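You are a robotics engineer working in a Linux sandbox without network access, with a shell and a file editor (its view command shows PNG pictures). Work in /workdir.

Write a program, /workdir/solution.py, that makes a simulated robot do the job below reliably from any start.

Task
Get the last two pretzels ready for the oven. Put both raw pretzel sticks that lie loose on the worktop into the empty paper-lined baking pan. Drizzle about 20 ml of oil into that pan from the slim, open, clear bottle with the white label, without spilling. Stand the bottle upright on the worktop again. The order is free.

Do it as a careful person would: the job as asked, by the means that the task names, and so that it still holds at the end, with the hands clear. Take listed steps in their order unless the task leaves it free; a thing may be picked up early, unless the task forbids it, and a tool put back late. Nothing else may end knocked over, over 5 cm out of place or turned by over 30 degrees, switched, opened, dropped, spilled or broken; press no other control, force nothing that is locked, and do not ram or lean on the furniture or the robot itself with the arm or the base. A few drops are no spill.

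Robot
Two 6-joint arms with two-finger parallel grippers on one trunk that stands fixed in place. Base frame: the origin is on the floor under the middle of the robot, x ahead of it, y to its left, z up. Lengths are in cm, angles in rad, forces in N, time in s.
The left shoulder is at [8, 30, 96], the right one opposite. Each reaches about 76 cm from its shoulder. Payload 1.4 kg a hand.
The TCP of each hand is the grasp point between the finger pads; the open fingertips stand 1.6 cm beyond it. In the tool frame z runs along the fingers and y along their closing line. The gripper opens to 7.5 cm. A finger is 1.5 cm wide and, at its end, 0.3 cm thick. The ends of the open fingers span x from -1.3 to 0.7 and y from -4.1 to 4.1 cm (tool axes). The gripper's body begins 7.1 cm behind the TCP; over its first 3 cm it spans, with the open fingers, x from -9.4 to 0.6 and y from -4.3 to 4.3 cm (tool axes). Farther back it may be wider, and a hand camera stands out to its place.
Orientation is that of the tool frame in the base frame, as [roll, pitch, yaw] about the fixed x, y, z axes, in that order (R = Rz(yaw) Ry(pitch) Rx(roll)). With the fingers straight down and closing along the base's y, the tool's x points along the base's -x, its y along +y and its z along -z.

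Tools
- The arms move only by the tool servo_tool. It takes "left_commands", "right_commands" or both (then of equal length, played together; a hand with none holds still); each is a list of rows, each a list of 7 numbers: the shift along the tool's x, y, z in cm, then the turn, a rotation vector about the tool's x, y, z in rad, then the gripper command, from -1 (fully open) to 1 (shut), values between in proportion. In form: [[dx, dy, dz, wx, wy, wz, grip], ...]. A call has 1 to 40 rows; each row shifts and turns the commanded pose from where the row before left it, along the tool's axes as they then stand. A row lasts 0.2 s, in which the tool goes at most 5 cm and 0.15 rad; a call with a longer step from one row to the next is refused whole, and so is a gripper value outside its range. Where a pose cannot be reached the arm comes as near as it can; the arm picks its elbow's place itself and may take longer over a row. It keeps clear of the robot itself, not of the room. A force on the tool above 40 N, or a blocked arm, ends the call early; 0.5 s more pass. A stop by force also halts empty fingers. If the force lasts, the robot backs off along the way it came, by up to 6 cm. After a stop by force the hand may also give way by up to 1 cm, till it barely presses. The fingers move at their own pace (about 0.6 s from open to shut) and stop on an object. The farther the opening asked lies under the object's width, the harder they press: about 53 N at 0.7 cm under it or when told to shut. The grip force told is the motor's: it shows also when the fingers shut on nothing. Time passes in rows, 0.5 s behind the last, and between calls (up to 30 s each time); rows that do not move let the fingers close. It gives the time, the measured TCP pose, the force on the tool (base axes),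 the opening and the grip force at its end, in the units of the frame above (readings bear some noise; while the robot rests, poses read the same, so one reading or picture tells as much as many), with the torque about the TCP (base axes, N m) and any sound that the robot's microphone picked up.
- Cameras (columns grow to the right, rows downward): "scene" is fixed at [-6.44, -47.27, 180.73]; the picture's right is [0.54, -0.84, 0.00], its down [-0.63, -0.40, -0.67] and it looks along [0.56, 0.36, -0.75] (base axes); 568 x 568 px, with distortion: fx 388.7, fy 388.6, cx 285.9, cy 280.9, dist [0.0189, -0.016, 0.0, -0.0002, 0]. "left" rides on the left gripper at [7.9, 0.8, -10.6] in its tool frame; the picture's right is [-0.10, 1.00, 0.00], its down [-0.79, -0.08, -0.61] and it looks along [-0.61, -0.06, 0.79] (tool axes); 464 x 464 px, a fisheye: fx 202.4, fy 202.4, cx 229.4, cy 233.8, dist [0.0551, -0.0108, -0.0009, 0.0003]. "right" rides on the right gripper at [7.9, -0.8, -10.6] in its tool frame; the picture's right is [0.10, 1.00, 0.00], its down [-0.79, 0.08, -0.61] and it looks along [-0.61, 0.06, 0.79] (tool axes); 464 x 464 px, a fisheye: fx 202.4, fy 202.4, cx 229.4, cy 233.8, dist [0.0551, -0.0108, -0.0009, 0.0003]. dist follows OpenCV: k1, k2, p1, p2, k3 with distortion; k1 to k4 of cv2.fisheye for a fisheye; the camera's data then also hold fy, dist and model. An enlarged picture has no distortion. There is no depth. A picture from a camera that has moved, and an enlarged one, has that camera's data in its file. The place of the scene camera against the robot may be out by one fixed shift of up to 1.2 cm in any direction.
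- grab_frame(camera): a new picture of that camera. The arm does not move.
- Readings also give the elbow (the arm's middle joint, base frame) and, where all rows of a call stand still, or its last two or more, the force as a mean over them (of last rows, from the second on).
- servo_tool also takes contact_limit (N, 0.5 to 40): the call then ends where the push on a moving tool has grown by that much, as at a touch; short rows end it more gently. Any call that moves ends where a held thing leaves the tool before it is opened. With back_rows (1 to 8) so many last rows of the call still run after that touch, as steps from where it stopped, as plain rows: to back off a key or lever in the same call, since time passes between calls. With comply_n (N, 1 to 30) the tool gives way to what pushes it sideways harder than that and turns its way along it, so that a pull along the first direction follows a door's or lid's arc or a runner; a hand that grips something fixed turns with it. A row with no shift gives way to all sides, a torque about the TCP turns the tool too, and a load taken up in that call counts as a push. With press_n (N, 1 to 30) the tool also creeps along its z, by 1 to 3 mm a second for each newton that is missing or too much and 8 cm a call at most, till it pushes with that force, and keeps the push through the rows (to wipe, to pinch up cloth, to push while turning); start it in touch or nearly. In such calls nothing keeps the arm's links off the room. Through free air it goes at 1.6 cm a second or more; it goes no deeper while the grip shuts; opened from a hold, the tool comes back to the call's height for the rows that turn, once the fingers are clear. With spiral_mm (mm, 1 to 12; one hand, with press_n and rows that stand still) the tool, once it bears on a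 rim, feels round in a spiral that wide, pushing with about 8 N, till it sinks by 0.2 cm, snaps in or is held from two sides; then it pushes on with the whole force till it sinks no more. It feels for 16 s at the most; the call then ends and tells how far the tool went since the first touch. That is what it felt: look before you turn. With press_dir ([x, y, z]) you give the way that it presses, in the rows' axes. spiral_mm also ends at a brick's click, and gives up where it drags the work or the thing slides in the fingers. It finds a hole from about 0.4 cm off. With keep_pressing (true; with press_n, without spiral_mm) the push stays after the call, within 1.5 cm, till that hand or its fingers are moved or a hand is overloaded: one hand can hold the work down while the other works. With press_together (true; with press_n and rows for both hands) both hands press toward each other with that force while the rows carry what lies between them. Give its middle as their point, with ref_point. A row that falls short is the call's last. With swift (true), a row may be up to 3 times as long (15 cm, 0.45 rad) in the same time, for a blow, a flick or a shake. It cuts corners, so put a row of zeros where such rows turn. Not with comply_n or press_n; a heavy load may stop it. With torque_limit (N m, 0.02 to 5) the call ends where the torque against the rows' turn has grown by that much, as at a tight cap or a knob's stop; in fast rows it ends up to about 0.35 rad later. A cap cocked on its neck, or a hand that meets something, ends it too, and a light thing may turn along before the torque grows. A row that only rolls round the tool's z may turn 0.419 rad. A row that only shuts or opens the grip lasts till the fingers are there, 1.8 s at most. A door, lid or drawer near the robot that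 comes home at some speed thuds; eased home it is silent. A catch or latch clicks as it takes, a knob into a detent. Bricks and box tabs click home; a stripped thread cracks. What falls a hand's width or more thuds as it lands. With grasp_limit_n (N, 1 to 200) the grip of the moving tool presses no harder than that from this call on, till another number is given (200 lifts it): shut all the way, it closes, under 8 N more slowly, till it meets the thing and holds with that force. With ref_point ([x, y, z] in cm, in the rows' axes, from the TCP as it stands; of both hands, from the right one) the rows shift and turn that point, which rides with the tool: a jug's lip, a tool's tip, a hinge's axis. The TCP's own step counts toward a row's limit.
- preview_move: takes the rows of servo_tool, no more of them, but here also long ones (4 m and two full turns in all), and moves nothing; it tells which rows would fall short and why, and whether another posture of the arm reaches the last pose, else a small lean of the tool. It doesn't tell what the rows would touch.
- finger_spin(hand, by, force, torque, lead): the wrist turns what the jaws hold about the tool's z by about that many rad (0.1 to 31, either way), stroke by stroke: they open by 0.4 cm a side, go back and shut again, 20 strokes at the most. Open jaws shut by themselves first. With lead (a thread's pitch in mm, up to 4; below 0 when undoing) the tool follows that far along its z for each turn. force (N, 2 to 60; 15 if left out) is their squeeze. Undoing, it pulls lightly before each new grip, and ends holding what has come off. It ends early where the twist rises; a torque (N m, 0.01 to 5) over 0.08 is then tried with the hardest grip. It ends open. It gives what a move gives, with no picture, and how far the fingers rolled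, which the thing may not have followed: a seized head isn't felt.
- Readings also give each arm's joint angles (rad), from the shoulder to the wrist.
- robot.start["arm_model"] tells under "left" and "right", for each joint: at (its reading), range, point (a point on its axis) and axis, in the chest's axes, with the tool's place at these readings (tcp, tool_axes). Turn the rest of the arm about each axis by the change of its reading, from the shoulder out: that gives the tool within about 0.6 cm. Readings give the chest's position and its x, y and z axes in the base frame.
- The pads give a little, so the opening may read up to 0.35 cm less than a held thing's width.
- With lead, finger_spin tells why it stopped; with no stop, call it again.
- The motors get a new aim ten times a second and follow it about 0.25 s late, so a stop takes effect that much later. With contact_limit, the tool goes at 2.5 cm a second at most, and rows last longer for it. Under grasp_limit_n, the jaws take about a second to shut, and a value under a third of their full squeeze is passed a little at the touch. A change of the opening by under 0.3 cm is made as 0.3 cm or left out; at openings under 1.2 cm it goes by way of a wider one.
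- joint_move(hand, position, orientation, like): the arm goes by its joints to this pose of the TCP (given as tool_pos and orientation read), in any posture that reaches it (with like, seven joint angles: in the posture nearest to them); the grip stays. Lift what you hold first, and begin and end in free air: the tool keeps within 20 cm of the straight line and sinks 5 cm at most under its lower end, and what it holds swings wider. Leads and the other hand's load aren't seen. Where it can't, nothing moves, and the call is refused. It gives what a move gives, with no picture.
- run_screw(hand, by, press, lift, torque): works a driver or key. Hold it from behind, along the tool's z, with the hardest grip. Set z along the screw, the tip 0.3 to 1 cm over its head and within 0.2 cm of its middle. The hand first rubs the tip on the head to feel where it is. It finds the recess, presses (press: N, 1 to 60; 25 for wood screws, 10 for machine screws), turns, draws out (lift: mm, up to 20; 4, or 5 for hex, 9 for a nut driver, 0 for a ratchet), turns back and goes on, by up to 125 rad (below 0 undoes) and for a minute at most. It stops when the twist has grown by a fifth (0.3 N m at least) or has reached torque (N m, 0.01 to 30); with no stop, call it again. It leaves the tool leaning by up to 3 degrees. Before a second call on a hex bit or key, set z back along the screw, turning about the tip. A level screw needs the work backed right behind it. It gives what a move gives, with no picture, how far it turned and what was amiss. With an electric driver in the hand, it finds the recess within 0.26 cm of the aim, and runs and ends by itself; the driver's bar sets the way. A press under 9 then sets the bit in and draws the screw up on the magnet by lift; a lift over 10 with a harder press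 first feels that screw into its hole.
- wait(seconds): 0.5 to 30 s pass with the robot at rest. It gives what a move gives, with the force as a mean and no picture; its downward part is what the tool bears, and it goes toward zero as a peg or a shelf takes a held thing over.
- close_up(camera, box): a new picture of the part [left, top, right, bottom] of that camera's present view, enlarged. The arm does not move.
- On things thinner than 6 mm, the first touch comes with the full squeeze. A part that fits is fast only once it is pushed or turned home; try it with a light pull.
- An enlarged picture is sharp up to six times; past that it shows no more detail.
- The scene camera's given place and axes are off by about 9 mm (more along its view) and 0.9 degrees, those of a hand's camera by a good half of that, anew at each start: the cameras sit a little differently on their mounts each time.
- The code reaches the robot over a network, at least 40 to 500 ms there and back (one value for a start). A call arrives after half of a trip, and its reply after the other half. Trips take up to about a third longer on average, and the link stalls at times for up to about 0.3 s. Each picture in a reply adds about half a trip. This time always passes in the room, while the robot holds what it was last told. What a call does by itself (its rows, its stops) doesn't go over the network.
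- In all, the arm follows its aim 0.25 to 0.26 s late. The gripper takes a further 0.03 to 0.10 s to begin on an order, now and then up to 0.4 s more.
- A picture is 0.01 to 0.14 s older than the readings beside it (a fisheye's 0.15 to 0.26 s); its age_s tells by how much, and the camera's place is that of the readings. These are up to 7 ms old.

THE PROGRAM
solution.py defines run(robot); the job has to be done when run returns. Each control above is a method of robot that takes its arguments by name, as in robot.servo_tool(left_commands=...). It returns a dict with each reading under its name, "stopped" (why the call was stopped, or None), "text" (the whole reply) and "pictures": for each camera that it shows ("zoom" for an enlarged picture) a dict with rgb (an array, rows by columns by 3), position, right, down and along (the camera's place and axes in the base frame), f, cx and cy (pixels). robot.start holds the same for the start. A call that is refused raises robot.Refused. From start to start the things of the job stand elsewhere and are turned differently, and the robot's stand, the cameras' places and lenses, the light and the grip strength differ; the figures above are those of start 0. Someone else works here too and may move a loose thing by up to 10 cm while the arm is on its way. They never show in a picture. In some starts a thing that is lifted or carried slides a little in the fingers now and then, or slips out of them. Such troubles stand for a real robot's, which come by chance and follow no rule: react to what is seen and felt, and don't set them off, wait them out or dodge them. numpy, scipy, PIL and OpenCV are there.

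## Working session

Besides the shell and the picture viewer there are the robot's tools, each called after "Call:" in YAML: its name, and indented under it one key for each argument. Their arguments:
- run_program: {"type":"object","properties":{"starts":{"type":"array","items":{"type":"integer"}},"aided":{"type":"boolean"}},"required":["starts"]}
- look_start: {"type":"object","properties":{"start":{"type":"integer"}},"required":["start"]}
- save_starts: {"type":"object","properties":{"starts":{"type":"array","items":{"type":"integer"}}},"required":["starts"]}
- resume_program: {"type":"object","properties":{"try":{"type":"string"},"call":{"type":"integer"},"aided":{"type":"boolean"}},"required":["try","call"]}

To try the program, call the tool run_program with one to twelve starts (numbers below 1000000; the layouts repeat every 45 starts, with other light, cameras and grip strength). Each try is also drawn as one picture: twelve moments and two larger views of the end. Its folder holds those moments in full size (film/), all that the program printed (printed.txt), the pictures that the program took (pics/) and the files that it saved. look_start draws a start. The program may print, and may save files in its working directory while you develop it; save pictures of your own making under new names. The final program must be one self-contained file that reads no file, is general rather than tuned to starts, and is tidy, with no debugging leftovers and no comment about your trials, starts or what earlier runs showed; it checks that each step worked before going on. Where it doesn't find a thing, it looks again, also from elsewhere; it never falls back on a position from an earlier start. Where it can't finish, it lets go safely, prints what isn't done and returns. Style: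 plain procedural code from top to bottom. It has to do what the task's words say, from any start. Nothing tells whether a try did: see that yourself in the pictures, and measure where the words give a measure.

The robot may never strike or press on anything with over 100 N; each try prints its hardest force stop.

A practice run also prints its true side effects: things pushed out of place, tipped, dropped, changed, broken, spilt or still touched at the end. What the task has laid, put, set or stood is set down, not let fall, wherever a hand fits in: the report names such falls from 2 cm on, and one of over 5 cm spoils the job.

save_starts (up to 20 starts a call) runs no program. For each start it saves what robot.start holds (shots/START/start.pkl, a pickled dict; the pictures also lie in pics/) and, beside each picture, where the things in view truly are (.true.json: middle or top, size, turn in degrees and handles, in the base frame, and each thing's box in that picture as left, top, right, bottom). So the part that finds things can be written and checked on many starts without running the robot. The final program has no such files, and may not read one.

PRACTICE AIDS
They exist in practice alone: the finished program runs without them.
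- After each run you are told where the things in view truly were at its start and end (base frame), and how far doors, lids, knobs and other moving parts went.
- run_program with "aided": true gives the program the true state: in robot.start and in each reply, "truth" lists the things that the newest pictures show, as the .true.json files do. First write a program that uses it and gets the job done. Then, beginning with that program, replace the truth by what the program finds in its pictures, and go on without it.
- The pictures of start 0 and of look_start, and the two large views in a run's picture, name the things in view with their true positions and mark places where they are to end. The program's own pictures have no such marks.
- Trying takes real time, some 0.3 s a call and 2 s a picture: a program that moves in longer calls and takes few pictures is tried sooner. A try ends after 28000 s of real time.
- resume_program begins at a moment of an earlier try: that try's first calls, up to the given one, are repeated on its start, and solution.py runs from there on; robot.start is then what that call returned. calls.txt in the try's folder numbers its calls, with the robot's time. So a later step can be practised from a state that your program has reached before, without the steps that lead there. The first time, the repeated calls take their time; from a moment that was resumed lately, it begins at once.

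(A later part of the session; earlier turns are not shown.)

```bash
cd /workdir; cat > show.py <<'E'
import json,pickle,sys,glob,os
import numpy as np
for s in sorted(int(os.path.basename(p)) for p in glob.glob('shots/*')):
    T={}
    st=[]
    for cam in('scene','left','right'):
      for o in json.load(open(f'shots/{s}/pics/000_{cam}.true.json'))['things']:
        if o['name']=='pretzel stick':
            if o['centre'] not in [x['centre'] for x in st]: st.append(o)
        else: T[o['name']]=o
    d=pickle.load(open(f'shots/{s}/start.pkl','rb'))
    c=d['pictures']['scene']
    st.sort(key=lambda o:o['centre'][0])
    k=np.array(st[0]['corners']); dd=k[:,None,:2]-k[None,:,:2]; L=np.linalg.norm(dd,axis=2); i,j=np.unravel_index(L.argmax(),L.shape)
    a=np.degrees(np.arctan2(dd[i,j,1],dd[i,j,0]))%180
    p=T['baking pan'];b=T['oil bottle']
    f=lambda v:'(%s)'%','.join('%.0f'%x for x in v)
    print(s,'st',f(st[0]['centre'][:2]),f(st[-1]['centre'][:2]),'%.0f'%a,'pan',f(p['centre'][:2]),p['yaw'],'bot',f(b['centre'][:2]),'L',f(d['left_tool_pos']),f(np.degrees(d['left_orientation'])),'R',f(d['right_tool_pos']),f(np.degrees(d['right_orientation'])),'ch',d['chest position'][2],'cam',f(c['position']),c['rgb'].shape[0],d['pictures']['left']['rgb'].shape[0],p['foot_top_z'][0])
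E
python3 show.py;  python3 -c "
from PIL import Image
ids=list(range(12,45))
for k in range(3):
    W=Image.new('RGB',(440*4,440*3))
    for i,s in enumerate(ids[k*12:k*12+12]):
        W.paste(Image.open(f'shots/{s}/pics/000_scene.png').resize((440,440),Image.LANCZOS),((i%4)*440,(i//4)*440))
    W.save(f'/tmp/m{k}.png')
"
```

```text
0 st (49,6) (59,4) 95 pan (58,-25) 0.0 bot (57,-57) L (31,30,89) (180,1,-180) R (31,-30,88) (180,0,-179) ch 95.99 cam (-6,-47,181) 568 464 91.8
1 st (39,26) (49,24) 95 pan (47,-3) -88.0 bot (46,-22) L (32,30,103) (-180,3,179) R (24,-46,103) (180,0,180) ch 96.0 cam (0,-51,178) 568 464 91.8
2 st (39,26) (49,24) 95 pan (47,-5) -97.0 bot (49,-37) L (31,30,103) (-180,0,-180) R (24,-46,103) (180,0,180) ch 95.99 cam (45,84,167) 568 464 91.8
3 st (44,11) (54,9) 95 pan (56,-18) -90.0 bot (57,-41) L (30,30,103) (180,-0,180) R (24,-46,103) (-180,0,180) ch 95.99 cam (-3,-47,176) 568 464 91.8
4 st (39,26) (49,24) 95 pan (48,-0) 87.0 bot (36,-26) L (31,30,103) (-180,0,180) R (24,-46,103) (-180,0,180) ch 96.03 cam (54,-56,183) 568 464 91.8
5 st (49,6) (59,4) 95 pan (61,-23) -90.0 bot (52,-55) L (31,30,88) (180,0,180) R (31,-30,88) (-180,0,-180) ch 96.01 cam (-6,-49,178) 568 464 91.8
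6 st (49,16) (59,14) 95 pan (61,-13) -90.0 bot (45,-33) L (31,30,89) (-180,0,179) R (30,-24,88) (180,-1,-180) ch 96.0 cam (39,-73,156) 568 464 91.8
7 st (49,6) (59,4) 95 pan (59,-28) -91.0 bot (51,-57) L (31,30,88) (-180,0,179) R (29,-38,88) (-180,0,-179) ch 96.0 cam (10,-59,185) 568 464 91.8
8 st (44,-9) (54,-11) 95 pan (52,-39) 82.0 bot (41,-63) L (30,30,103) (-180,-0,180) R (24,-46,103) (-180,0,180) ch 96.01 cam (36,-92,173) 568 464 91.8
9 st (44,21) (54,19) 95 pan (54,-7) 85.0 bot (57,-38) L (30,25,88) (180,0,-180) R (29,-38,88) (180,0,180) ch 96.02 cam (49,-70,171) 568 464 91.8
10 st (44,16) (54,14) 95 pan (56,-13) -90.0 bot (57,-38) L (30,25,88) (180,0,180) R (29,-38,88) (-180,0,-180) ch 96.02 cam (50,-79,158) 568 464 91.8
11 st (39,26) (49,24) 95 pan (48,-2) -100.0 bot (52,-33) L (30,30,103) (-180,-1,-180) R (24,-46,103) (-180,0,180) ch 95.99 cam (39,-69,174) 568 464 91.8
12 st (44,21) (54,19) 95 pan (56,-8) -90.0 bot (56,-38) L (30,24,88) (-180,0,-180) R (29,-38,88) (-179,0,-179) ch 96.0 cam (43,-78,157) 568 464 91.8
13 st (39,26) (49,24) 95 pan (51,-3) -90.0 bot (43,-32) L (31,30,103) (180,0,180) R (24,-46,103) (-180,1,-180) ch 96.0 cam (39,-104,186) 568 464 91.8
14 st (49,6) (59,4) 95 pan (58,-27) 84.0 bot (58,-58) L (31,30,103) (180,0,179) R (24,-46,103) (-179,-0,180) ch 96.01 cam (57,-94,164) 568 464 91.8
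15 st (39,26) (49,24) 95 pan (49,-0) -83.0 bot (46,-24) L (31,30,103) (-180,0,180) R (24,-46,103) (-180,-0,180) ch 95.98 cam (42,-80,160) 568 464 91.8
16 st (39,26) (49,24) 95 pan (51,-3) -90.0 bot (52,-27) L (31,30,103) (180,0,180) R (24,-46,103) (-179,-0,180) ch 95.99 cam (65,-77,158) 568 464 91.8
17 st (44,11) (54,9) 95 pan (50,-15) 89.0 bot (42,-55) L (24,46,103) (179,0,-180) R (29,-38,88) (180,1,-179) ch 95.97 cam (14,-59,186) 568 464 91.8
18 st (49,6) (59,4) 95 pan (61,-23) -90.0 bot (46,-49) L (31,30,89) (180,0,180) R (31,-30,88) (-180,0,-180) ch 96.01 cam (8,-57,176) 568 464 91.8
19 st (31,46) (39,51) 141 pan (59,30) -56.0 bot (72,0) L (24,46,103) (180,-0,-180) R (39,-30,88) (180,-1,180) ch 96.0 cam (31,-58,166) 568 464 91.8
20 st (39,26) (49,24) 95 pan (48,-7) 96.0 bot (46,-36) L (31,30,103) (180,0,180) R (24,-46,103) (-179,-0,180) ch 96.01 cam (54,-54,189) 568 464 91.8
21 st (44,11) (54,9) 95 pan (51,-19) -102.0 bot (51,-50) L (24,46,103) (180,0,-180) R (29,-38,88) (-180,0,-179) ch 96.0 cam (34,74,166) 568 464 91.8
22 st (39,26) (49,24) 95 pan (47,-7) 94.0 bot (42,-29) L (31,30,103) (-180,0,180) R (24,-46,103) (180,0,180) ch 96.0 cam (37,87,213) 568 464 91.8
23 st (44,11) (54,9) 95 pan (55,-19) 86.0 bot (43,-49) L (31,30,103) (180,0,179) R (24,-46,103) (-180,0,180) ch 96.0 cam (49,-86,164) 568 464 91.8
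24 st (44,11) (54,9) 95 pan (53,-16) 97.0 bot (47,-51) L (31,30,103) (-180,1,-180) R (24,-46,103) (180,-0,180) ch 96.0 cam (40,53,190) 568 464 91.8
25 st (39,26) (49,24) 95 pan (51,-3) -90.0 bot (53,-29) L (31,30,103) (180,0,179) R (24,-46,103) (-180,-0,180) ch 96.02 cam (70,-90,200) 568 464 91.8
26 st (44,11) (54,9) 95 pan (56,-18) -90.0 bot (52,-38) L (31,30,103) (180,0,179) R (24,-46,103) (-180,0,180) ch 96.01 cam (50,-70,177) 568 464 91.8
27 st (49,6) (59,4) 95 pan (61,-23) -90.0 bot (65,-48) L (31,30,88) (180,0,180) R (31,-30,88) (-180,0,-180) ch 96.0 cam (-1,-39,181) 568 464 91.8
28 st (39,26) (49,24) 95 pan (45,-1) 89.0 bot (56,-25) L (31,30,103) (-180,0,180) R (23,-46,103) (-180,-1,180) ch 96.03 cam (46,69,181) 568 464 91.8
29 st (49,16) (59,14) 95 pan (61,-13) -90.0 bot (49,-35) L (30,30,89) (-180,-0,-180) R (31,-30,88) (-180,0,-180) ch 96.0 cam (13,-66,209) 568 464 91.8
30 st (49,6) (59,4) 95 pan (56,-25) 90.0 bot (48,-50) L (30,30,103) (180,-1,180) R (24,-46,103) (-179,0,180) ch 95.99 cam (18,48,182) 568 464 91.8
31 st (39,26) (49,24) 95 pan (47,-5) -105.0 bot (50,-31) L (31,30,103) (-180,0,180) R (24,-46,103) (180,0,180) ch 96.0 cam (68,-84,206) 568 464 91.8
32 st (44,11) (54,9) 95 pan (52,-17) 99.0 bot (53,-49) L (31,30,103) (180,0,180) R (24,-46,103) (-180,-0,180) ch 95.99 cam (41,-74,180) 568 464 91.8
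33 st (44,21) (54,19) 95 pan (51,-10) -98.0 bot (47,-41) L (31,30,89) (-180,0,180) R (29,-38,89) (-179,1,-179) ch 95.99 cam (18,-53,183) 568 464 91.8
34 st (44,21) (54,19) 95 pan (54,-10) 91.0 bot (57,-41) L (30,25,88) (180,0,-180) R (29,-38,88) (180,0,180) ch 96.01 cam (5,-53,176) 568 464 91.8
35 st (39,26) (49,24) 95 pan (51,-3) -90.0 bot (52,-23) L (30,30,103) (-180,-1,180) R (24,-46,103) (-179,-0,180) ch 96.01 cam (46,-67,176) 568 464 91.8
36 st (44,21) (54,19) 95 pan (51,-14) -89.0 bot (55,-40) L (31,30,89) (-179,0,180) R (29,-38,88) (-179,1,-179) ch 96.01 cam (21,-51,184) 568 464 91.8
37 st (44,11) (54,9) 95 pan (54,-16) -84.0 bot (56,-42) L (31,30,103) (180,0,180) R (24,-46,103) (-180,-0,180) ch 96.01 cam (4,-53,177) 568 464 91.8
38 st (39,26) (49,24) 95 pan (47,-2) -83.0 bot (47,-34) L (31,30,103) (-180,0,180) R (24,-46,103) (-180,-0,180) ch 96.01 cam (46,-104,187) 568 464 91.8
39 st (49,11) (59,9) 95 pan (57,-19) -72.0 bot (48,-53) L (31,30,88) (-180,0,180) R (29,-38,88) (-180,-0,-180) ch 96.0 cam (49,-70,184) 568 464 91.8
40 st (39,26) (49,24) 95 pan (48,-1) 90.0 bot (48,-23) L (31,30,103) (-180,0,180) R (24,-46,103) (-180,1,180) ch 96.01 cam (58,-57,182) 568 464 91.8
41 st (39,26) (49,24) 95 pan (51,-3) -90.0 bot (51,-31) L (30,30,103) (-180,-0,180) R (24,-46,103) (180,0,180) ch 96.02 cam (54,-67,176) 568 464 91.8
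42 st (49,-4) (59,-6) 95 pan (58,-34) 96.0 bot (47,-64) L (31,30,103) (-180,0,180) R (24,-46,103) (-179,0,180) ch 95.99 cam (1,-77,219) 568 464 91.8
43 st (44,11) (54,9) 95 pan (52,-23) 87.0 bot (43,-51) L (31,30,103) (-180,0,179) R (24,-46,103) (-180,0,180) ch 96.01 cam (-1,-82,208) 568 464 91.8
44 st (39,26) (49,24) 95 pan (51,-3) -90.0 bot (57,-27) L (32,30,103) (180,4,-180) R (24,-46,103) (-180,1,180) ch 96.0 cam (1,-49,180) 568 464 91.8
45 st (49,6) (59,4) 95 pan (58,-25) 0.0 bot (57,-57) L (31,30,89) (180,1,180) R (31,-30,88) (180,0,-179) ch 95.99 cam (23,70,161) 568 464 91.8
46 st (39,26) (49,24) 95 pan (47,-3) -88.0 bot (46,-22) L (32,30,103) (-180,3,-180) R (24,-46,103) (180,0,180) ch 96.0 cam (36,-75,166) 568 464 91.8
47 st (39,26) (49,24) 95 pan (47,-5) -97.0 bot (49,-37) L (31,30,103) (-180,0,-180) R (24,-46,103) (-180,-0,180) ch 96.01 cam (44,-70,174) 568 464 91.8
64 st (31,46) (39,51) 141 pan (59,30) -56.0 bot (72,0) L (24,46,103) (-180,0,-180) R (39,-30,88) (180,-1,-180) ch 95.99 cam (131,-47,176) 568 464 91.8
```

View /tmp/m0.png

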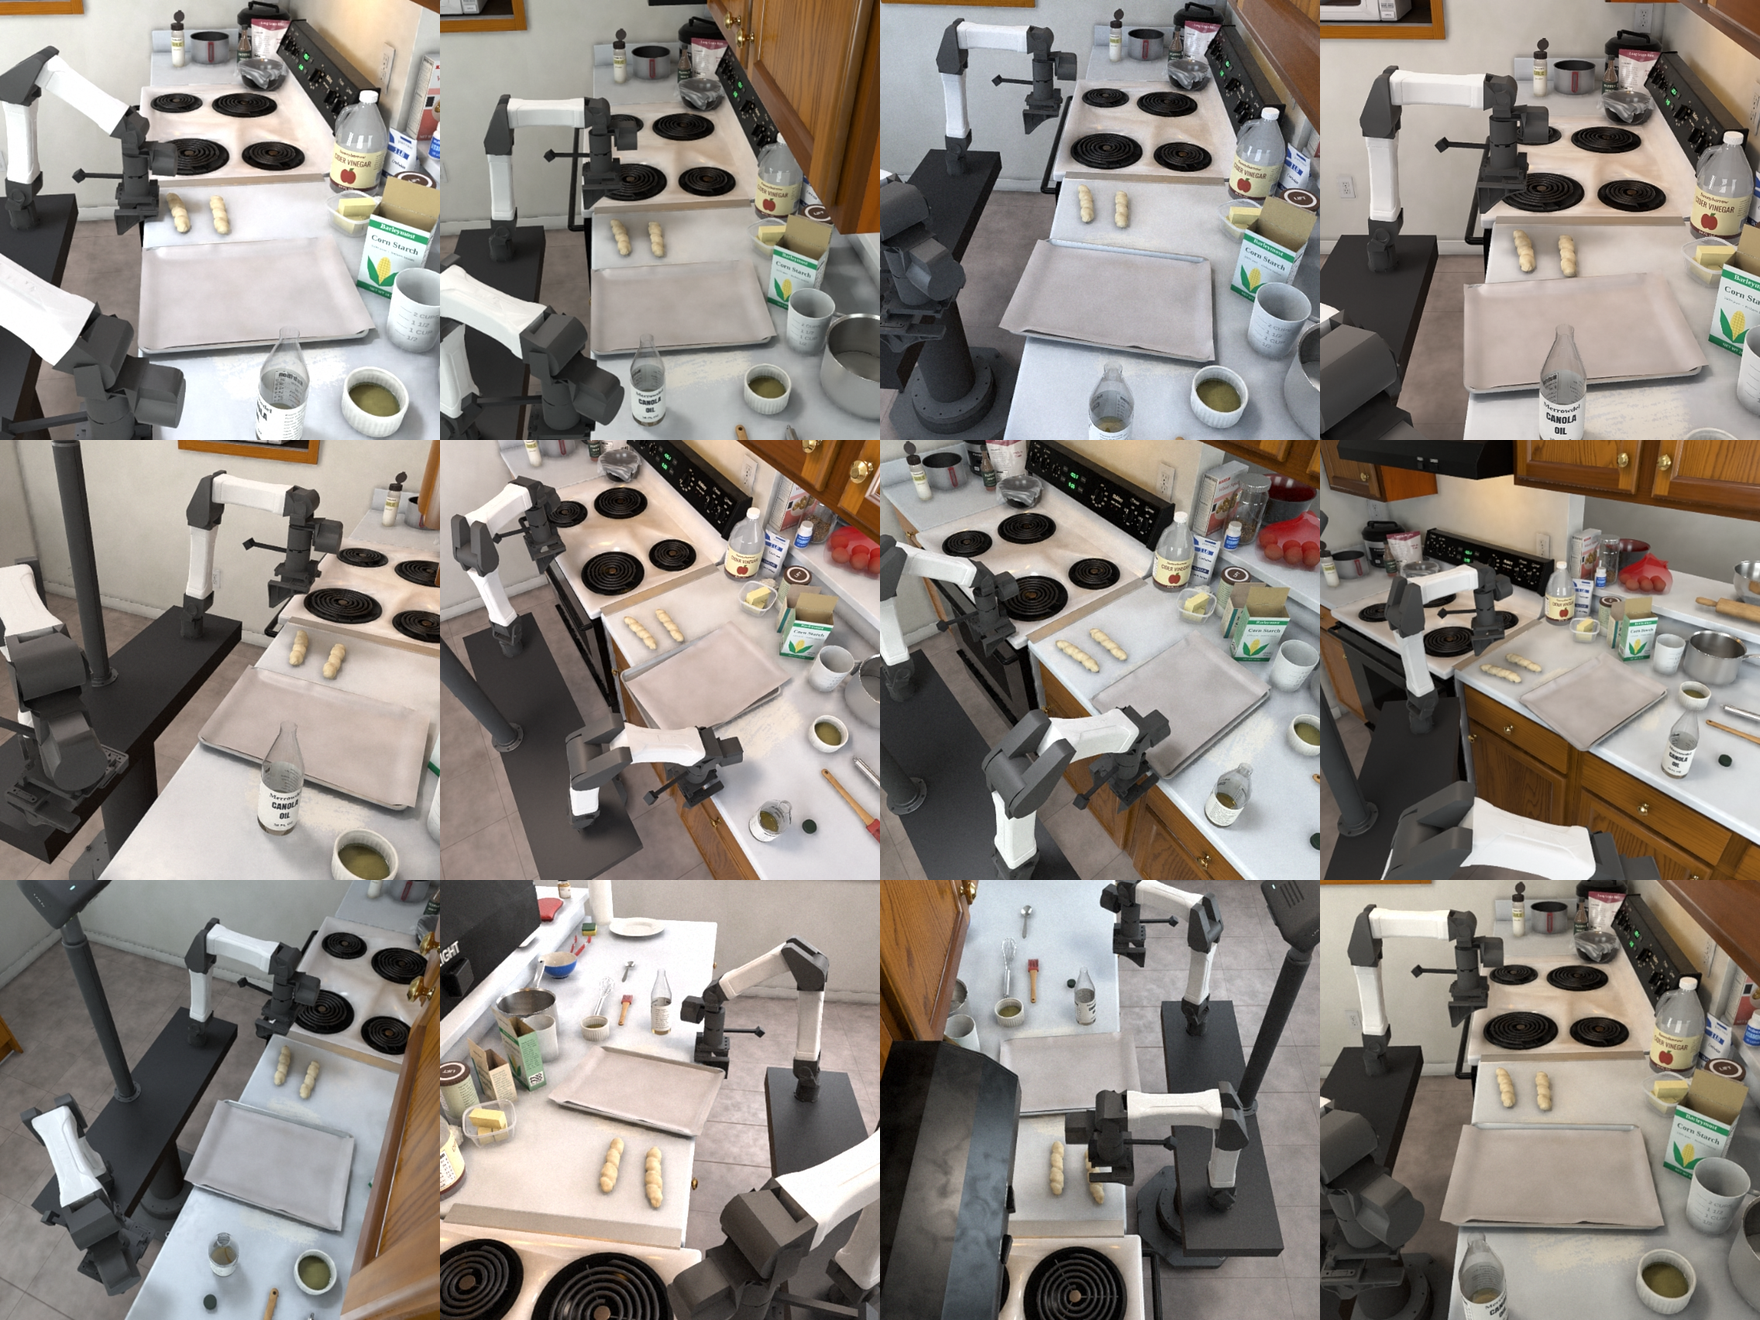

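```bash
mkdir -p /workdir/dev; cd /workdir; cat > solution.py <<'E'
import numpy as np, pickle, time
def run(robot):
    s=robot.start
    print(s.keys()); print(s.get('truth'))
    print([a for a in dir(robot) if not a.startswith('_')])
    T={t['name']:t for t in (s['truth'] if isinstance(s['truth'],list) else s['truth']['scene'])} if 'truth' in s else {}
    r=robot.close_up(camera='scene',box=[420,310,520,410]); print(r['text']); print({k:{a:(b if a!='rgb' else b.shape) for a,b in v.items()} for k,v in r['pictures'].items()})
    r=robot.close_up(camera='scene',box=[195,230,295,330])
    r=robot.servo_tool(right_commands=[[0,0,-2,0,0,0,-1]]*10,left_commands=[[0,0,-2,0,0,0,-1]]*10); print(r['text']); print(r.keys(), r['pictures'].keys())
    for i in range(3):
        r=robot.servo_tool(right_commands=[[0,0,0,0,0,0,-1]]); print(r['time_s'],r['right_tool_pos'],r['right_orientation'],r['right_wrist_force'],r['pictures'].keys())
    for i in range(4):
        r=robot.servo_tool(right_commands=[[-0.3,0,0,0,0,0,-1]]); print(r['time_s'],r['right_tool_pos'],r['right_orientation'],r['right_wrist_force'],r['pictures'].keys())
    for i in range(4):
        r=robot.servo_tool(right_commands=[[0,0,0,0,0,0.01,-1]]); print(r['time_s'],r['right_tool_pos'],r['right_orientation'],r['right_wrist_force'],r['pictures'].keys())
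    r=robot.preview_move(right_commands=[[-30,0,0,0,0,0,-1],[-30,0,0,0,0,0,-1]]); print(r)
    r=robot.wait(seconds=1); print(r['text'])
    r=robot.grab_frame(camera='right'); print(r['text']); print(r.keys())
    r=robot.close_up(camera='right',box=[130,130,330,330]);print({k:{a:(b if a!='rgb' else b.shape) for a,b in v.items()} for k,v in r['pictures'].items()})
E
```

```text
(no output)
```

Call:
run_program:
  starts: [0]
  aided: true

```text
start 0: the program ran to its end; ended at 14 s after 18 calls; force stops 0; side effects: none; picture: runs/004_start0/film.png
truly, at the start (base frame, cm): pretzel stick middle [49.2, 5.9, 92.8]; baking pan middle [58.0, -24.7, 92.7], turned 0.0 degrees; pretzel stick middle [58.7, 3.7, 92.9]; oil bottle middle [56.6, -57.0, 102.1], turned 109.0 degrees; worktop top [74.0, -74.0, 91.8], turned -90.0 degrees; parchment sheet middle [57.4, -24.1, 92.7], its own corners [[44.1, -44.4, 94.0], [70.9, -44.1, 93.9], [70.8, -4.0, 94.0], [44.0, -4.0, 94.6]], 99% lying open; gap cover strip middle [65.1, 20.2, 91.2], turned -90.0 degrees; cutlery drawer middle [62.5, -52.2, 77.0], slid to 0.0 (shut 0.0, open 40.0); utensil drawer middle [62.4, -4.4, 77.0], slid to 0.0 (shut 0.0, open 40.0); oven door middle [39.9, 59.6, 57.2], turned to -0.0 degrees (shut 0.0, open 88.0); oil bottle cap middle [57.0, -65.0, 92.5], turned -90.0 degrees
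truly, at the end (base frame, cm): pretzel stick middle [49.2, 5.9, 92.8]; baking pan middle [58.0, -24.7, 92.7], turned 0.0 degrees; pretzel stick middle [58.7, 3.7, 92.9]; oil bottle middle [56.6, -57.0, 102.1], turned 109.0 degrees; worktop top [74.0, -74.0, 91.8], turned -90.0 degrees; parchment sheet middle [57.4, -24.1, 92.7], its own corners [[44.1, -44.4, 94.0], [70.9, -44.1, 93.9], [70.8, -4.0, 94.0], [44.0, -4.0, 94.6]], 99% lying open; gap cover strip middle [65.1, 20.2, 91.2], turned -90.0 degrees; oil bottle cap middle [57.0, -65.0, 92.5], turned -90.0 degrees
truly, parts that move: cutlery drawer slides from 0 (shut) to 400 (open) mm: 0 at the start, 0 to 0 on the way, 0 at the end; utensil drawer slides from 0 (shut) to 400 (open) mm: 0 at the start, 0 to 0 on the way, 0 at the end; oven door turns from 0 (shut) to 88 (open) degrees: -0 at the start, -0 to -0 on the way, -0 at the end
 at its end (1 is at the shoulder); short by 28.9 cm and 0.0 rad; no clear posture reaches the last pose from here)', 'truth': [{'name': 'pretzel stick', 'centre': [49.2, 5.9, 92.8], 'corners': [[51.2, -1.0, 92.3], [47.8, 14.1, 92.8], [46.8, 13.0, 92.3], [49.3, -1.6, 92.1]], 'top_z': 94.3}, {'name': 'baking pan', 'centre': [58.0, -24.7, 92.7], 'size': [27.5, 38.5, 1.9], 'yaw': 0.0, 'tilt': 0, 'foot_top_z': [91.8, 93.7]}, {'name': 'pretzel stick', 'centre': [58.7, 3.7, 92.9], 'corners': [[59.5, -3.6, 92.9], [59.5, 10.7, 92.6], [58.0, 11.6, 92.6], [58.2, -3.1, 92.0]], 'top_z': 94.3}, {'name': 'oil bottle', 'centre': [56.6, -57.0, 102.1], 'size': [6.4, 6.1, 20.7], 'yaw': 109.0, 'tilt': 0, 'foot_top_z': [91.8, 112.5]}, {'name': 'worktop', 'top': [74.0, -74.0, 91.8], 'size': [180.0, 62.0], 'yaw': -90.0}, {'name': 'parchment sheet', 'centre': [57.4, -24.1, 92.7], 'corners': [[70.9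, -44.1, 93.9], [70.8, -4.0, 94.0], [44.0, -4.0, 94.6], [44.1, -44.4, 94.0]], 'top_z': 94.6, 'own_corners': [[44.1, -44.4, 94.0], [70.9, -44.1, 93.9], [70.8, -4.0, 94.0], [44.0, -4.0, 94.6]], 'lies_open': 0.99}, {'name': 'gap cover strip', 'centre': [65.1, 20.2, 91.2], 'size': [4.8, 46.4, 1.7], 'yaw': -90.0, 'tilt': 0, 'foot_top_z': [90.4, 92.1]}, {'name': 'oil bottle cap', 'centre': [57.0, -65.0, 92.5], 'size': [3.0, 3.0, 1.5], 'yaw': -90.0, 'tilt': 0, 'foot_top_z': [91.8, 93.3]}], 'pictures': {}}
time_s: 13.8
left_tool_pos: [30.71, 30.23, 103.61]
left_orientation: [3.135, 0.021, 3.14]
left_wrist_force: [-2.8, 0.3, -1.2]
left_mean force: [-2.36, 0.23, -1.78]
left_moment: [0.02, -0.06, 0.0]
left_opening: 7.49
left_gripper_force: 0.1
left_joint angles: [-0.003, 0.075, 0.0, 1.52, 1.525, 1.576, -0.005]
left_elbow: [10.0, 30.02, 122.3]
right_tool_pos: [31.63, -29.86, 103.44]
right_orientation: [3.135, 0.014, 3.122]
right_wrist_force: [-1.9, 0.4, -1.5]
right_mean force: [-2.23, 0.49, -1.54]
right_moment: [0.0, 0.01, 0.06]
right_opening: 7.49
right_gripper_force: 0.2
right_joint angles: [-0.002, 0.115, 0.0, 1.484, 1.529, 1.564, 0.017]
right_elbow: [10.99, -29.99, 122.18]
chest position: [0.02, 0.0, 95.99]
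chest axes: [[1.0, 0.0, 0.0], [0.0, 1.0, 0.0], [0.0, 0.0, 1.0]]
taken
dict_keys(['stopped', 'text', 'taken', 'truth', 'pictures'])
{'zoom': {'position': array([ 23.45, -30.59, 113.97]), 'right': array([-0.0781,  0.9969,  0.0069]), 'down': array([0.7802, 0.0569, 0.6229]), 'along': array([ 0.6206,  0.054 , -0.7822]), 'f': 400.9, 'cx': 230.1, 'cy': 242.1, 'age_s': 0.228, 'rgb': (464, 464, 3)}}
```

```bash
cd /workdir; ls -R runs | head -70; cut -c1-900 runs/004_start0/printed.txt | sed -n 3,60p; cat runs/004_start0/calls.txt | cut -c1-200
```

```text
runs:
004_start0

runs/004_start0:
calls.txt
film
film.png
pics
printed.txt
solution.py

runs/004_start0/film:
00_0s.png
01_0s.png
02_5s.png
03_5s.png
04_5s.png
05_5s.png
06_10s.png
07_10s.png
08_10s.png
09_10s.png
10_14s.png
11_14s.png

runs/004_start0/pics:
000_left.json
000_left.png
000_right.json
000_right.png
000_scene.json
000_scene.png
001_zoom.json
001_zoom.png
002_zoom.json
002_zoom.png
019_right.json
019_right.png
020_zoom.json
020_zoom.png
['Refused', 'start']
5.70 times; it has an f, cx and cy of its own
{'zoom': {'position': array([ -6.44, -47.27, 180.73]), 'right': array([ 0.5366, -0.8438,  0.    ]), 'down': array([-0.6301, -0.4007, -0.6651]), 'along': array([ 0.5612,  0.3569, -0.7468]), 'f': 2213.8, 'cx': -760.4, 'cy': -165.1, 'age_s': 0.049, 'rgb': (568, 568, 3)}}
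time_s: 2.7
left_tool_pos: [30.67, 30.24, 103.59]
left_orientation: [3.135, 0.019, 3.14]
left_wrist_force: [-3.9, 0.8, -2.7]
left_moment: [-0.03, -0.04, 0.01]
left_opening: 7.49
left_gripper_force: 0.0
left_joint angles: [-0.005, 0.073, 0.0, 1.522, 1.525, 1.576, -0.005]
left_elbow: [9.89, 30.0, 122.3]
left hand out of reach, approached as far as the arm can: row 8 (row 8: joint 4 at its end (1 is at the shoulder); short by 1.0 cm and 0.0 rad)
right_tool_pos: [30.4, -29.79, 103.4]
right_orientation: [3.135, 0.007, -3.131]
right_wrist_force: [-2.6, 0.5, -1.6]
right_moment: [-0.02, -0.01, -0.03]
right_opening: 7.49
right_gripper_force: 0.2
right_joint angles: [0.005, 0.073, 0.0, 1.532, 1.529, 1.564, -0.005]
right_elbow: [9.91, -30.0, 122.3]
right hand out of reach, approached as far as the arm can: row 8 (row 8: joint 4 at its end (1 is at the shoulder); short by 1.0 cm and 0.0 rad)
left joints allow a turn about the tool's z of: [2.094, -2.094]
right joints allow a turn about the tool's z of: [2.094, -2.094]
chest position: [0.02, 0.0, 95.99]
chest axes: [[1.0, 0.0, 0.0], [0.0, 1.0, 0.0], [0.0, 0.0, 1.0]]
dict_keys(['stopped', 'text', 'time_s', 'left_tool_pos', 'left_orientation', 'left_wrist_force', 'left_moment', 'left_opening', 'left_gripper_force', 'left_joint angles', 'left_elbow', 'left hand out of reach, approached as far as the arm can', 'right_tool_pos', 'right_orientation', 'right_wrist_force', 'right_moment', 'right_opening', 'right_gripper_force', 'right_joint angles', 'right_elbow', 'right hand out of reach, approached as far as the arm can', "left joints allow a turn about the tool's z of", "right joints allow a turn about the tool's z of", 'chest position', 'chest axes', 'truth', 'pictures']) dict_keys([])
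3.5 [30.4, -29.79, 103.4] [3.135, 0.007, -3.131] [-2.6, -0.2, -1.7] dict_keys([])
4.4 [30.41, -29.79, 103.4] [3.135, 0.007, -3.131] [-1.8, 1.2, -2.7] dict_keys([])
5.2 [30.41, -29.79, 103.4] [3.135, 0.007, -3.131] [-2.1, 1.0, -1.7] dict_keys([])
6.1 [30.79, -29.82, 103.5] [3.135, 0.014, -3.132] [-2.8, 0.7, 0.2] dict_keys([])
6.9 [31.08, -29.83, 103.47] [3.135, 0.011, -3.131] [-3.4, 0.0, -3.5] dict_keys([])
7.8 [31.35, -29.81, 103.44] [3.135, 0.012, -3.131] [-4.1, -0.3, -2.0] dict_keys([])
8.6 [31.59, -29.81, 103.44] [3.135, 0.012, -3.131] [-3.3, -0.5, -3.0] dict_keys([])
9.5 [31.61, -29.85, 103.44] [3.135, 0.014, -3.135] [-3.9, 1.0, -2.2] dict_keys([])
10.3 [31.62, -29.81, 103.45] [3.134, 0.014, 3.14] [-2.9, 1.1, -1.2] dict_keys([])
11.2 [31.62, -29.87, 103.44] [3.135, 0.014, 3.131] [-5.3, -0.1, -3.1] dict_keys([])
12.0 [31.62, -29.86, 103.44] [3.135, 0.014, 3.122] [-1.7, 0.7, -1.4] dict_keys([])
{'stopped': None, 'text': 'right hand would fall short: row 1, 2 (row 1: joint 4 at its end (1 is at the shoulder); short by 28.9 cm and 0.0 rad; no clear posture reaches the last pose from here)', 'right hand would fall short': 'row 1, 2 (row 1: joint 4 at its end (1 is at the shoulder); short by 28.9 cm and 0.0 rad; no clear posture reaches the last pose from here)', 'truth': [{'name': 'pretzel stick', 'centre': [49.2, 5.9, 92.8], 'corners': [[51.2, -1.0, 92.3], [47.8, 14.1, 92.8], [46.8, 13.0, 92.3], [49.3, -1.6, 92.1]], 'top_z': 94.3}, {'name': 'baking pan', 'centre': [58.0, -24.7, 92.7], 'size': [27.5, 38.5, 1.9], 'yaw': 0.0, 'tilt': 0, 'foot_top_z': [91.8, 93.7]}, {'name': 'pretzel stick', 'centre': [58.7, 3.7, 92.9], 'corners': [[59.5, -3.6, 92.9], [59.5, 10.7, 92.6], [58.0, 11.6, 92.6], [58.2, -3.1, 92.0]], 'top_z': 94.3}, {'name': 'oil bottle', 'centre': [56.6, -57.0, 102.1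], 's
time_s: 13.8
left_tool_pos: [30.71, 30.23, 103.61]
left_orientation: [3.135, 0.021, 3.14]
left_wrist_force: [-2.8, 0.3, -1.2]
left_mean force: [-2.36, 0.23, -1.78]
left_moment: [0.02, -0.06, 0.0]
left_opening: 7.49
left_gripper_force: 0.1
left_joint angles: [-0.003, 0.075, 0.0, 1.52, 1.525, 1.576, -0.005]
left_elbow: [10.0, 30.02, 122.3]
right_tool_pos: [31.63, -29.86, 103.44]
right_orientation: [3.135, 0.014, 3.122]
right_wrist_force: [-1.9, 0.4, -1.5]
right_mean force: [-2.23, 0.49, -1.54]
right_moment: [0.0, 0.01, 0.06]
right_opening: 7.49
right_gripper_force: 0.2
right_joint angles: [-0.002, 0.115, 0.0, 1.484, 1.529, 1.564, 0.017]
right_elbow: [10.99, -29.99, 122.18]
1 0.1 s close_up
2 0.3 s close_up
3 2.7 s servo_tool
4 3.5 s servo_tool
5 4.4 s servo_tool
6 5.2 s servo_tool
7 6.1 s servo_tool
8 6.9 s servo_tool
9 7.8 s servo_tool
10 8.6 s servo_tool
11 9.5 s servo_tool
12 10.3 s servo_tool
13 11.2 s servo_tool
14 12.0 s servo_tool
15 12.2 s preview_move
16 13.8 s wait
17 13.9 s grab_frame
18 14.2 s close_up
```

```bash
cd /workdir; cat > dev/mont.py <<'E'
import sys
from PIL import Image, ImageDraw
def mont(files,out,cols=3,size=None,label=True):
    ims=[Image.open(f).convert('RGB') for f in files]
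    if size: ims=[i.resize((size,int(size*i.height/i.width)),Image.LANCZOS) for i in ims]
    w=max(i.width for i in ims);h=max(i.height for i in ims)
    cols=min(cols,len(ims))
    W=Image.new('RGB',(w*cols,h*((len(ims)+cols-1)//cols)))
    for k,i in enumerate(ims):
        if label: ImageDraw.Draw(i).text((3,3),'/'.join(files[k].split('/')[-3::2])[-30:],fill=(255,0,255))
        W.paste(i,((k%cols)*w,(k//cols)*h))
    W.save(out)
if __name__=='__main__':
    mont(sys.argv[3:],'/tmp/m.png',int(sys.argv[1]),int(sys.argv[2]) or None)
E
python3 dev/mont.py 2 0 runs/004_start0/pics/{001_zoom,002_zoom,019_right,020_zoom}.png
```

```text
(no output)
```

View /tmp/m.png

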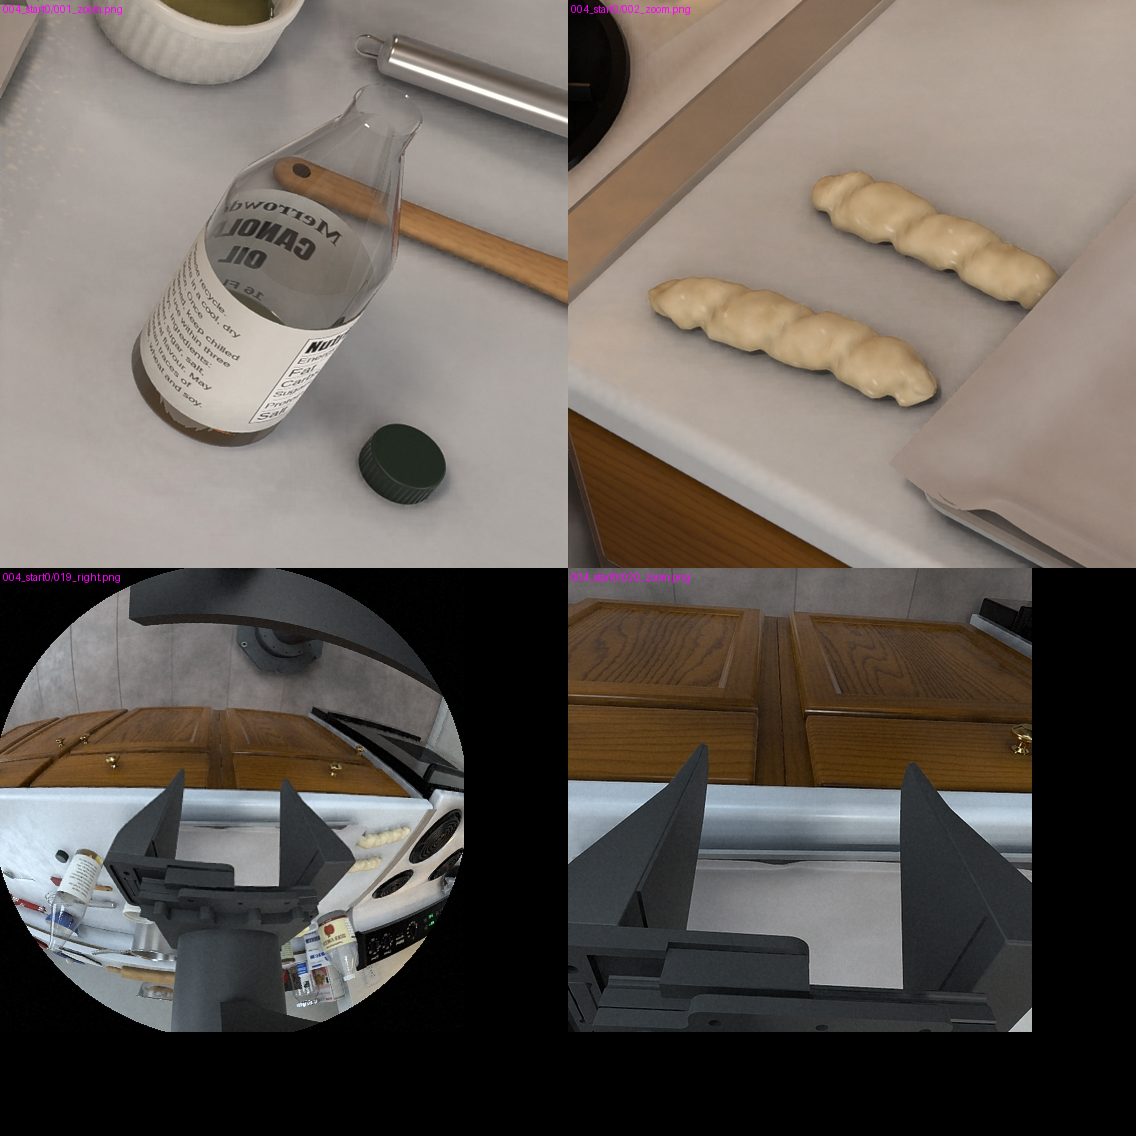

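```bash
cd /workdir; cat > dev/lib0.py <<'E'
import numpy as np, cv2, pickle, time
from scipy.spatial.transform import Rotation
UP=np.array([0,0,1.])
def rot(v): return cv2.Rodrigues(np.asarray(v,float))[0]
def rotvec(R): return Rotation.from_matrix(R).as_rotvec()
def unit(v): return np.asarray(v,float)/np.linalg.norm(v)
def pose(p,R=np.eye(3)):
    T=np.eye(4); T[:3,:3]=R; T[:3,3]=p; return T
def heading(a): return np.array([np.cos(a),np.sin(a),0.])
def aim(az,pitch,roll=0.):
    z=heading(az)*np.cos(pitch)-UP*np.sin(pitch); y=heading(az+np.pi/2)
    return np.column_stack([np.cross(y,z),y,z])@rot([0,0,roll])
SIDE={'left':1,'right':-1}
UPPER,FORE,LINK=26.4,25.23,7.35
WRIST=np.array([4.06,0,16.78])
BEND=0.240
LOW=np.array([-2.5,-1.536,0.30,-1.536,-1.536,-2.06]); HIGH=np.array([2.5,2.06,3.054,1.536,1.536,2.06])
def ik(hand,T):
    R=T[:3,:3]; W=T[:3,3]-R@WRIST-[6,30*SIDE[hand],96]
    az=np.arctan2(W[1],W[0]); e=heading(az); n=heading(az+np.pi/2); z=R[:,2]
    psi=np.arcsin(np.clip(z@n,-1,1)); phi=np.arctan2(z@e,z[2])%(2*np.pi)
    r=np.hypot(W[0],W[1])-2-LINK*np.sin(phi); h=W[2]-LINK*np.cos(phi)
    c=(r*r+h*h-UPPER**2-FORE**2)/(2*UPPER*FORE)
    if abs(c)>=1: return None
    b=np.arccos(c); q2=np.arctan2(r,h)-np.arctan2(FORE*np.sin(b),UPPER+FORE*np.cos(b)); q3=b+BEND
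    x0=e*np.cos(phi)-UP*np.sin(phi)
    roll=np.arctan2(np.cross(x0,R[:,0])@z,x0@R[:,0])
    return np.array([az,q2,q3,phi-q2-q3,psi,roll])
def fk(hand,q,links=False):
    az,q2,q3,q4,psi,roll=q
    e=heading(az); n=heading(az+np.pi/2); d=lambda a:e*np.sin(a)+UP*np.cos(a)
    S=np.array([6,30*SIDE[hand],96])+2*e; E=S+UPPER*d(q2); J=E+FORE*d(q2+q3-BEND); phi=q2+q3+q4; W=J+LINK*d(phi)
    z=d(phi)*np.cos(psi)+n*np.sin(psi); x=d(phi+np.pi/2)
    R=np.column_stack([x,np.cross(z,x),z])@rot([0,0,roll])
    if links: return S,E,J,W
    return pose(W+R@WRIST,R)
def margin(hand,T):
    q=ik(hand,T)
    return -1 if q is None else min((q-LOW).min(),(HIGH-q).min())
now={}; grip={'left':-1,'right':-1}; RB=[None]; LOG=[]
def call(name,**kw):
    r=getattr(RB[0],name)(**kw)
    if 'time_s' in r: now.clear(); now.update(r)
    LOG.append((name,kw,{k:(v if k!='pictures' else {c:{a:b for a,b in p.items() if a!='rgb'} for c,p in v.items()}) for k,v in r.items()}))
    if r.get('stopped'): print('STOPPED',r['stopped'])
    for k in r:
        if 'reach' in k or 'sound' in k or 'hear' in k: print('  NOTE',k,r[k])
    return r
def tool(hand,r=None):
    r=r or now
    return pose(r[hand+'_tool_pos'],Rotation.from_euler('xyz',r[hand+'_orientation']).as_matrix())
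def ease(n): return (1-np.cos(np.pi*np.arange(1,n+1)/n))/2
def line(A,B,step=3.,turn=0.09,least=1):
    w=rotvec(A[:3,:3].T@B[:3,:3]); d=B[:3,3]-A[:3,3]
    n=max(least,int(np.ceil(1.6*max(np.linalg.norm(d)/step,np.linalg.norm(w)/turn))))
    return [pose(A[:3,3]+d*s,A[:3,:3]@rot(w*s)) for s in ease(n)]
def arc(hand,A,B,step=4.,turn=0.12):
    qa,qb=ik(hand,A),ik(hand,B)
    P=[fk(hand,qa+(qb-qa)*s) for s in np.linspace(0,1,21)]
    m=max(max(np.linalg.norm(b[:3,3]-a[:3,3])/step,np.linalg.norm(rotvec(a[:3,:3].T@b[:3,:3]))/turn) for a,b in zip(P,P[1:]))*20
    return [fk(hand,qa+(qb-qa)*s) for s in ease(max(1,int(np.ceil(1.6*m))))]
def rows_of(hand,path):
    rows=[];A=tool(hand)
    for B in path:
        D=np.linalg.inv(A)@B; rows.append([float(v) for v in (*D[:3,3],*rotvec(D[:3,:3]),grip[hand])]); A=B
    return rows
def follow(paths,**kw):
    rows={h:rows_of(h,p) for h,p in paths.items()}
    n=max(len(r) for r in rows.values())
    for h in rows: rows[h]+=[[0,0,0,0,0,0,grip[h]]]*(n-len(rows[h]))
    for i in range(0,n,40):
        r=call('servo_tool',**{h+'_commands':v[i:i+40] for h,v in rows.items()},**kw)
        if r['stopped']: break
    return r
def go(hand,T,settle=1,step=3.,turn=0.09,**kw):
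    r=follow({hand:line(tool(hand),T,step,turn)},**kw)
    for _ in range(settle):
        if r['stopped']: break
        r=follow({hand:line(tool(hand),T)},**kw)
    return r
def err(hand,T):
    A=tool(hand); return np.round(A[:3,3]-T[:3,3],2),np.round(np.degrees(rotvec(A[:3,:3]@T[:3,:3].T)),2)
def cam_pose(pic): return pose(pic['position'],np.column_stack([pic['right'],pic['down'],pic['along']]))
def project(pic,P):
    P=np.asarray(P,float); C=(P-pic['position'])@np.column_stack([pic['right'],pic['down'],pic['along']])
    k=pic.get('dist'); 
    if pic.get('model')=='fisheye':
        r=np.hypot(C[...,0],C[...,1])+1e-9; t=np.arctan2(r,C[...,2]); t2=t*t
        s=t*(1+t2*(k[0]+t2*(k[1]+t2*(k[2]+t2*k[3]))))/r; x,y=C[...,0]*s,C[...,1]*s
    else:
        zc=np.maximum(C[...,2],1e-3); x,y=C[...,0]/zc,C[...,1]/zc
        if k is not None:
            r2=np.minimum(x*x+y*y,2.); s=1+r2*(k[0]+r2*(k[1]+r2*k[4]))
            x,y=x*s+2*k[2]*x*y+k[3]*(r2+2*x*x),y*s+k[2]*(r2+2*y*y)+2*k[3]*x*y
    return np.stack([pic['f']*x+pic['cx'],pic.get('fy',pic['f'])*y+pic['cy']],-1)
def rays(pic,uv):
    uv=np.asarray(uv,float); K=np.array([[pic['f'],0,pic['cx']],[0,pic.get('fy',pic['f']),pic['cy']],[0,0,1]]); P=uv.reshape(-1,1,2)
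    if pic.get('model')=='fisheye': n=cv2.fisheye.undistortPoints(P,K,np.asarray(pic['dist'],float))
    else: n=cv2.undistortPoints(P,K,np.asarray(pic.get('dist',np.zeros(5)),float))
    d=np.c_[n.reshape(-1,2),np.ones(len(P))]@np.array([pic['right'],pic['down'],pic['along']])
    return (d/np.linalg.norm(d,axis=1,keepdims=True)).reshape(uv.shape[:-1]+(3,))
def on_plane(pic,uv,z):
    d=rays(pic,uv); return pic['position']+d*((z-pic['position'][2])/d[...,2])[...,None]
def zoom(camera,pic,P,half):
    c=project(pic,P); h=half*pic['f']/np.linalg.norm(np.asarray(P)-pic['position']); n=pic['rgb'].shape[0]
    h=min(max(h,n/12),n/2); c=np.clip(c,h,n-h)
    return call('close_up',camera=camera,box=[int(round(v)) for v in (c[0]-h,c[1]-h,c[0]+h,c[1]+h)])['pictures']['zoom']
def frame(camera): return call('grab_frame',camera=camera)['pictures'][camera]
def begin(robot):
    RB[0]=robot; now.update(robot.start)
def save(): pickle.dump(LOG,open('log.pkl','wb'))
def truth(name,r=None): return [t for t in (r or now)['truth'] if t['name']==name]
E
cat > dev/t1.py <<'E'
import sys; sys.path.insert(0,'dev')
from lib0 import *
for s in (0,1,8,17):
  d=pickle.load(open(f'shots/{s}/start.pkl','rb'))
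  for h in SIDE:
    T=tool(h,d); q=ik(h,T); print(h,np.round(q,3),d[h+'_joint angles'],np.abs(fk(h,q)-T).max().round(5))
# stick grasp options
for st,ang in [((58.7,3.7),96),((49.2,5.9),95),((58.7,13.7),96),((58.7,-6.3),96),((53.7,-11.3),96),((48.7,23.7),96),((39.2,25.9),95),((53.7,18.7),96),((38.9,51.2),141)]:
  for hand in SIDE:
    best=[]
    for flip in (0,180):
      for mis in range(-40,41,10):
        for lean in range(-30,46,5):
          for cant in range(-35,36,5):
            R=aim(np.radians(ang+flip+mis),np.radians(90-lean))@rot([np.radians(cant),0,0])
            T=pose([*st,93.3],R); T2=pose([*st,100],R)
            if min(margin(hand,T),margin(hand,T2))>0.12: best.append(((cant/15)**2+(mis/20)**2+(lean/45)**2,flip,mis,lean,cant))
    print(st,hand,sorted(best)[:2])
E
python3 dev/t1.py
```

```text
left [0.005 0.121 2.075 0.933 0.005 0.005] [-0.005, 0.136, 0.0, 2.061, 0.932, 1.576, -0.005] 0.0
right [ 0.005  0.122  2.078  0.934  0.007 -0.005] [0.005, 0.136, 0.0, 2.066, 0.932, 1.564, -0.005] 0.0
left [-0.005  0.069  1.536  1.492 -0.004  0.006] [0.003, 0.084, 0.0, 1.525, 1.491, 1.567, -0.005] 0.0
right [-0.638  0.017  1.591  1.538  0.005 -0.63 ] [-0.632, 0.026, 0.0, 1.585, 1.534, 1.566, -0.625] 0.0
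left [ 0.004  0.072  1.534  1.537 -0.007  0.004] [-0.003, 0.084, 0.0, 1.525, 1.532, 1.564, -0.003] 0.0
right [-0.644  0.013  1.59   1.532 -0.006 -0.645] [-0.637, 0.024, 0.0, 1.583, 1.527, 1.576, -0.637] 0.0
left [0.639 0.013 1.59  1.531 0.007 0.635] [-0.632, 0.023, 0.0, 1.583, 1.527, 1.578, -0.628] 0.0
right [-0.272  0.115  2.089  0.929  0.004 -0.282] [-0.269, 0.129, 0.0, 2.077, 0.927, 1.566, -0.279] 0.0
(58.7, 3.7) left [(1.6944444444444444, 180, 10, 45, -10), (2.0, 180, 0, 45, -15)]
(58.7, 3.7) right [(3.7777777777777777, 0, -20, 45, 20), (3.777777777777778, 0, 0, 45, 25)]
(49.2, 5.9) left [(0.4197530864197531, 180, 0, 25, -5), (0.5555555555555556, 0, 0, -30, -5)]
(49.2, 5.9) right [(1.1111111111111112, 0, 0, 45, 5), (1.1388888888888888, 180, 10, -30, -10)]
(58.7, 13.7) left [(0.7530864197530864, 0, 0, -25, 10), (0.8888888888888888, 0, 0, -30, 10)]
(58.7, 13.7) right []
(58.7, -6.3) left [(3.777777777777778, 180, 0, 45, -25), (4.027777777777779, 180, 10, 45, -25)]
(58.7, -6.3) right [(1.9753086419753085, 180, 0, -20, -20), (2.0401234567901234, 0, -10, 40, 15)]
(53.7, -11.3) left [(2.7777777777777777, 180, 0, 45, -20), (3.0277777777777777, 180, 10, 45, -20)]
(53.7, -11.3) right [(0.6419753086419753, 180, 0, -20, -10), (0.6697530864197532, 180, -10, -25, -5)]
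(48.7, 23.7) left [(0.16049382716049382, 0, 0, -10, 5), (0.2222222222222222, 0, 0, -15, 5)]
(48.7, 23.7) right []
(39.2, 25.9) left [(0.012345679012345678, 0, 0, -5, 0), (0.04938271604938271, 0, 0, -10, 0)]
(39.2, 25.9) right [(5.0, 0, 0, 45, 30), (5.25, 0, 10, 45, 30)]
(53.7, 18.7) left [(0.4197530864197531, 0, 0, -25, 5), (0.49382716049382713, 0, 0, -10, 10)]
(53.7, 18.7) right []
(38.9, 51.2) left [(0.1111111111111111, 0, 0, -15, 0), (0.1111111111111111, 0, 0, 0, 5)]
(38.9, 51.2) right []
```

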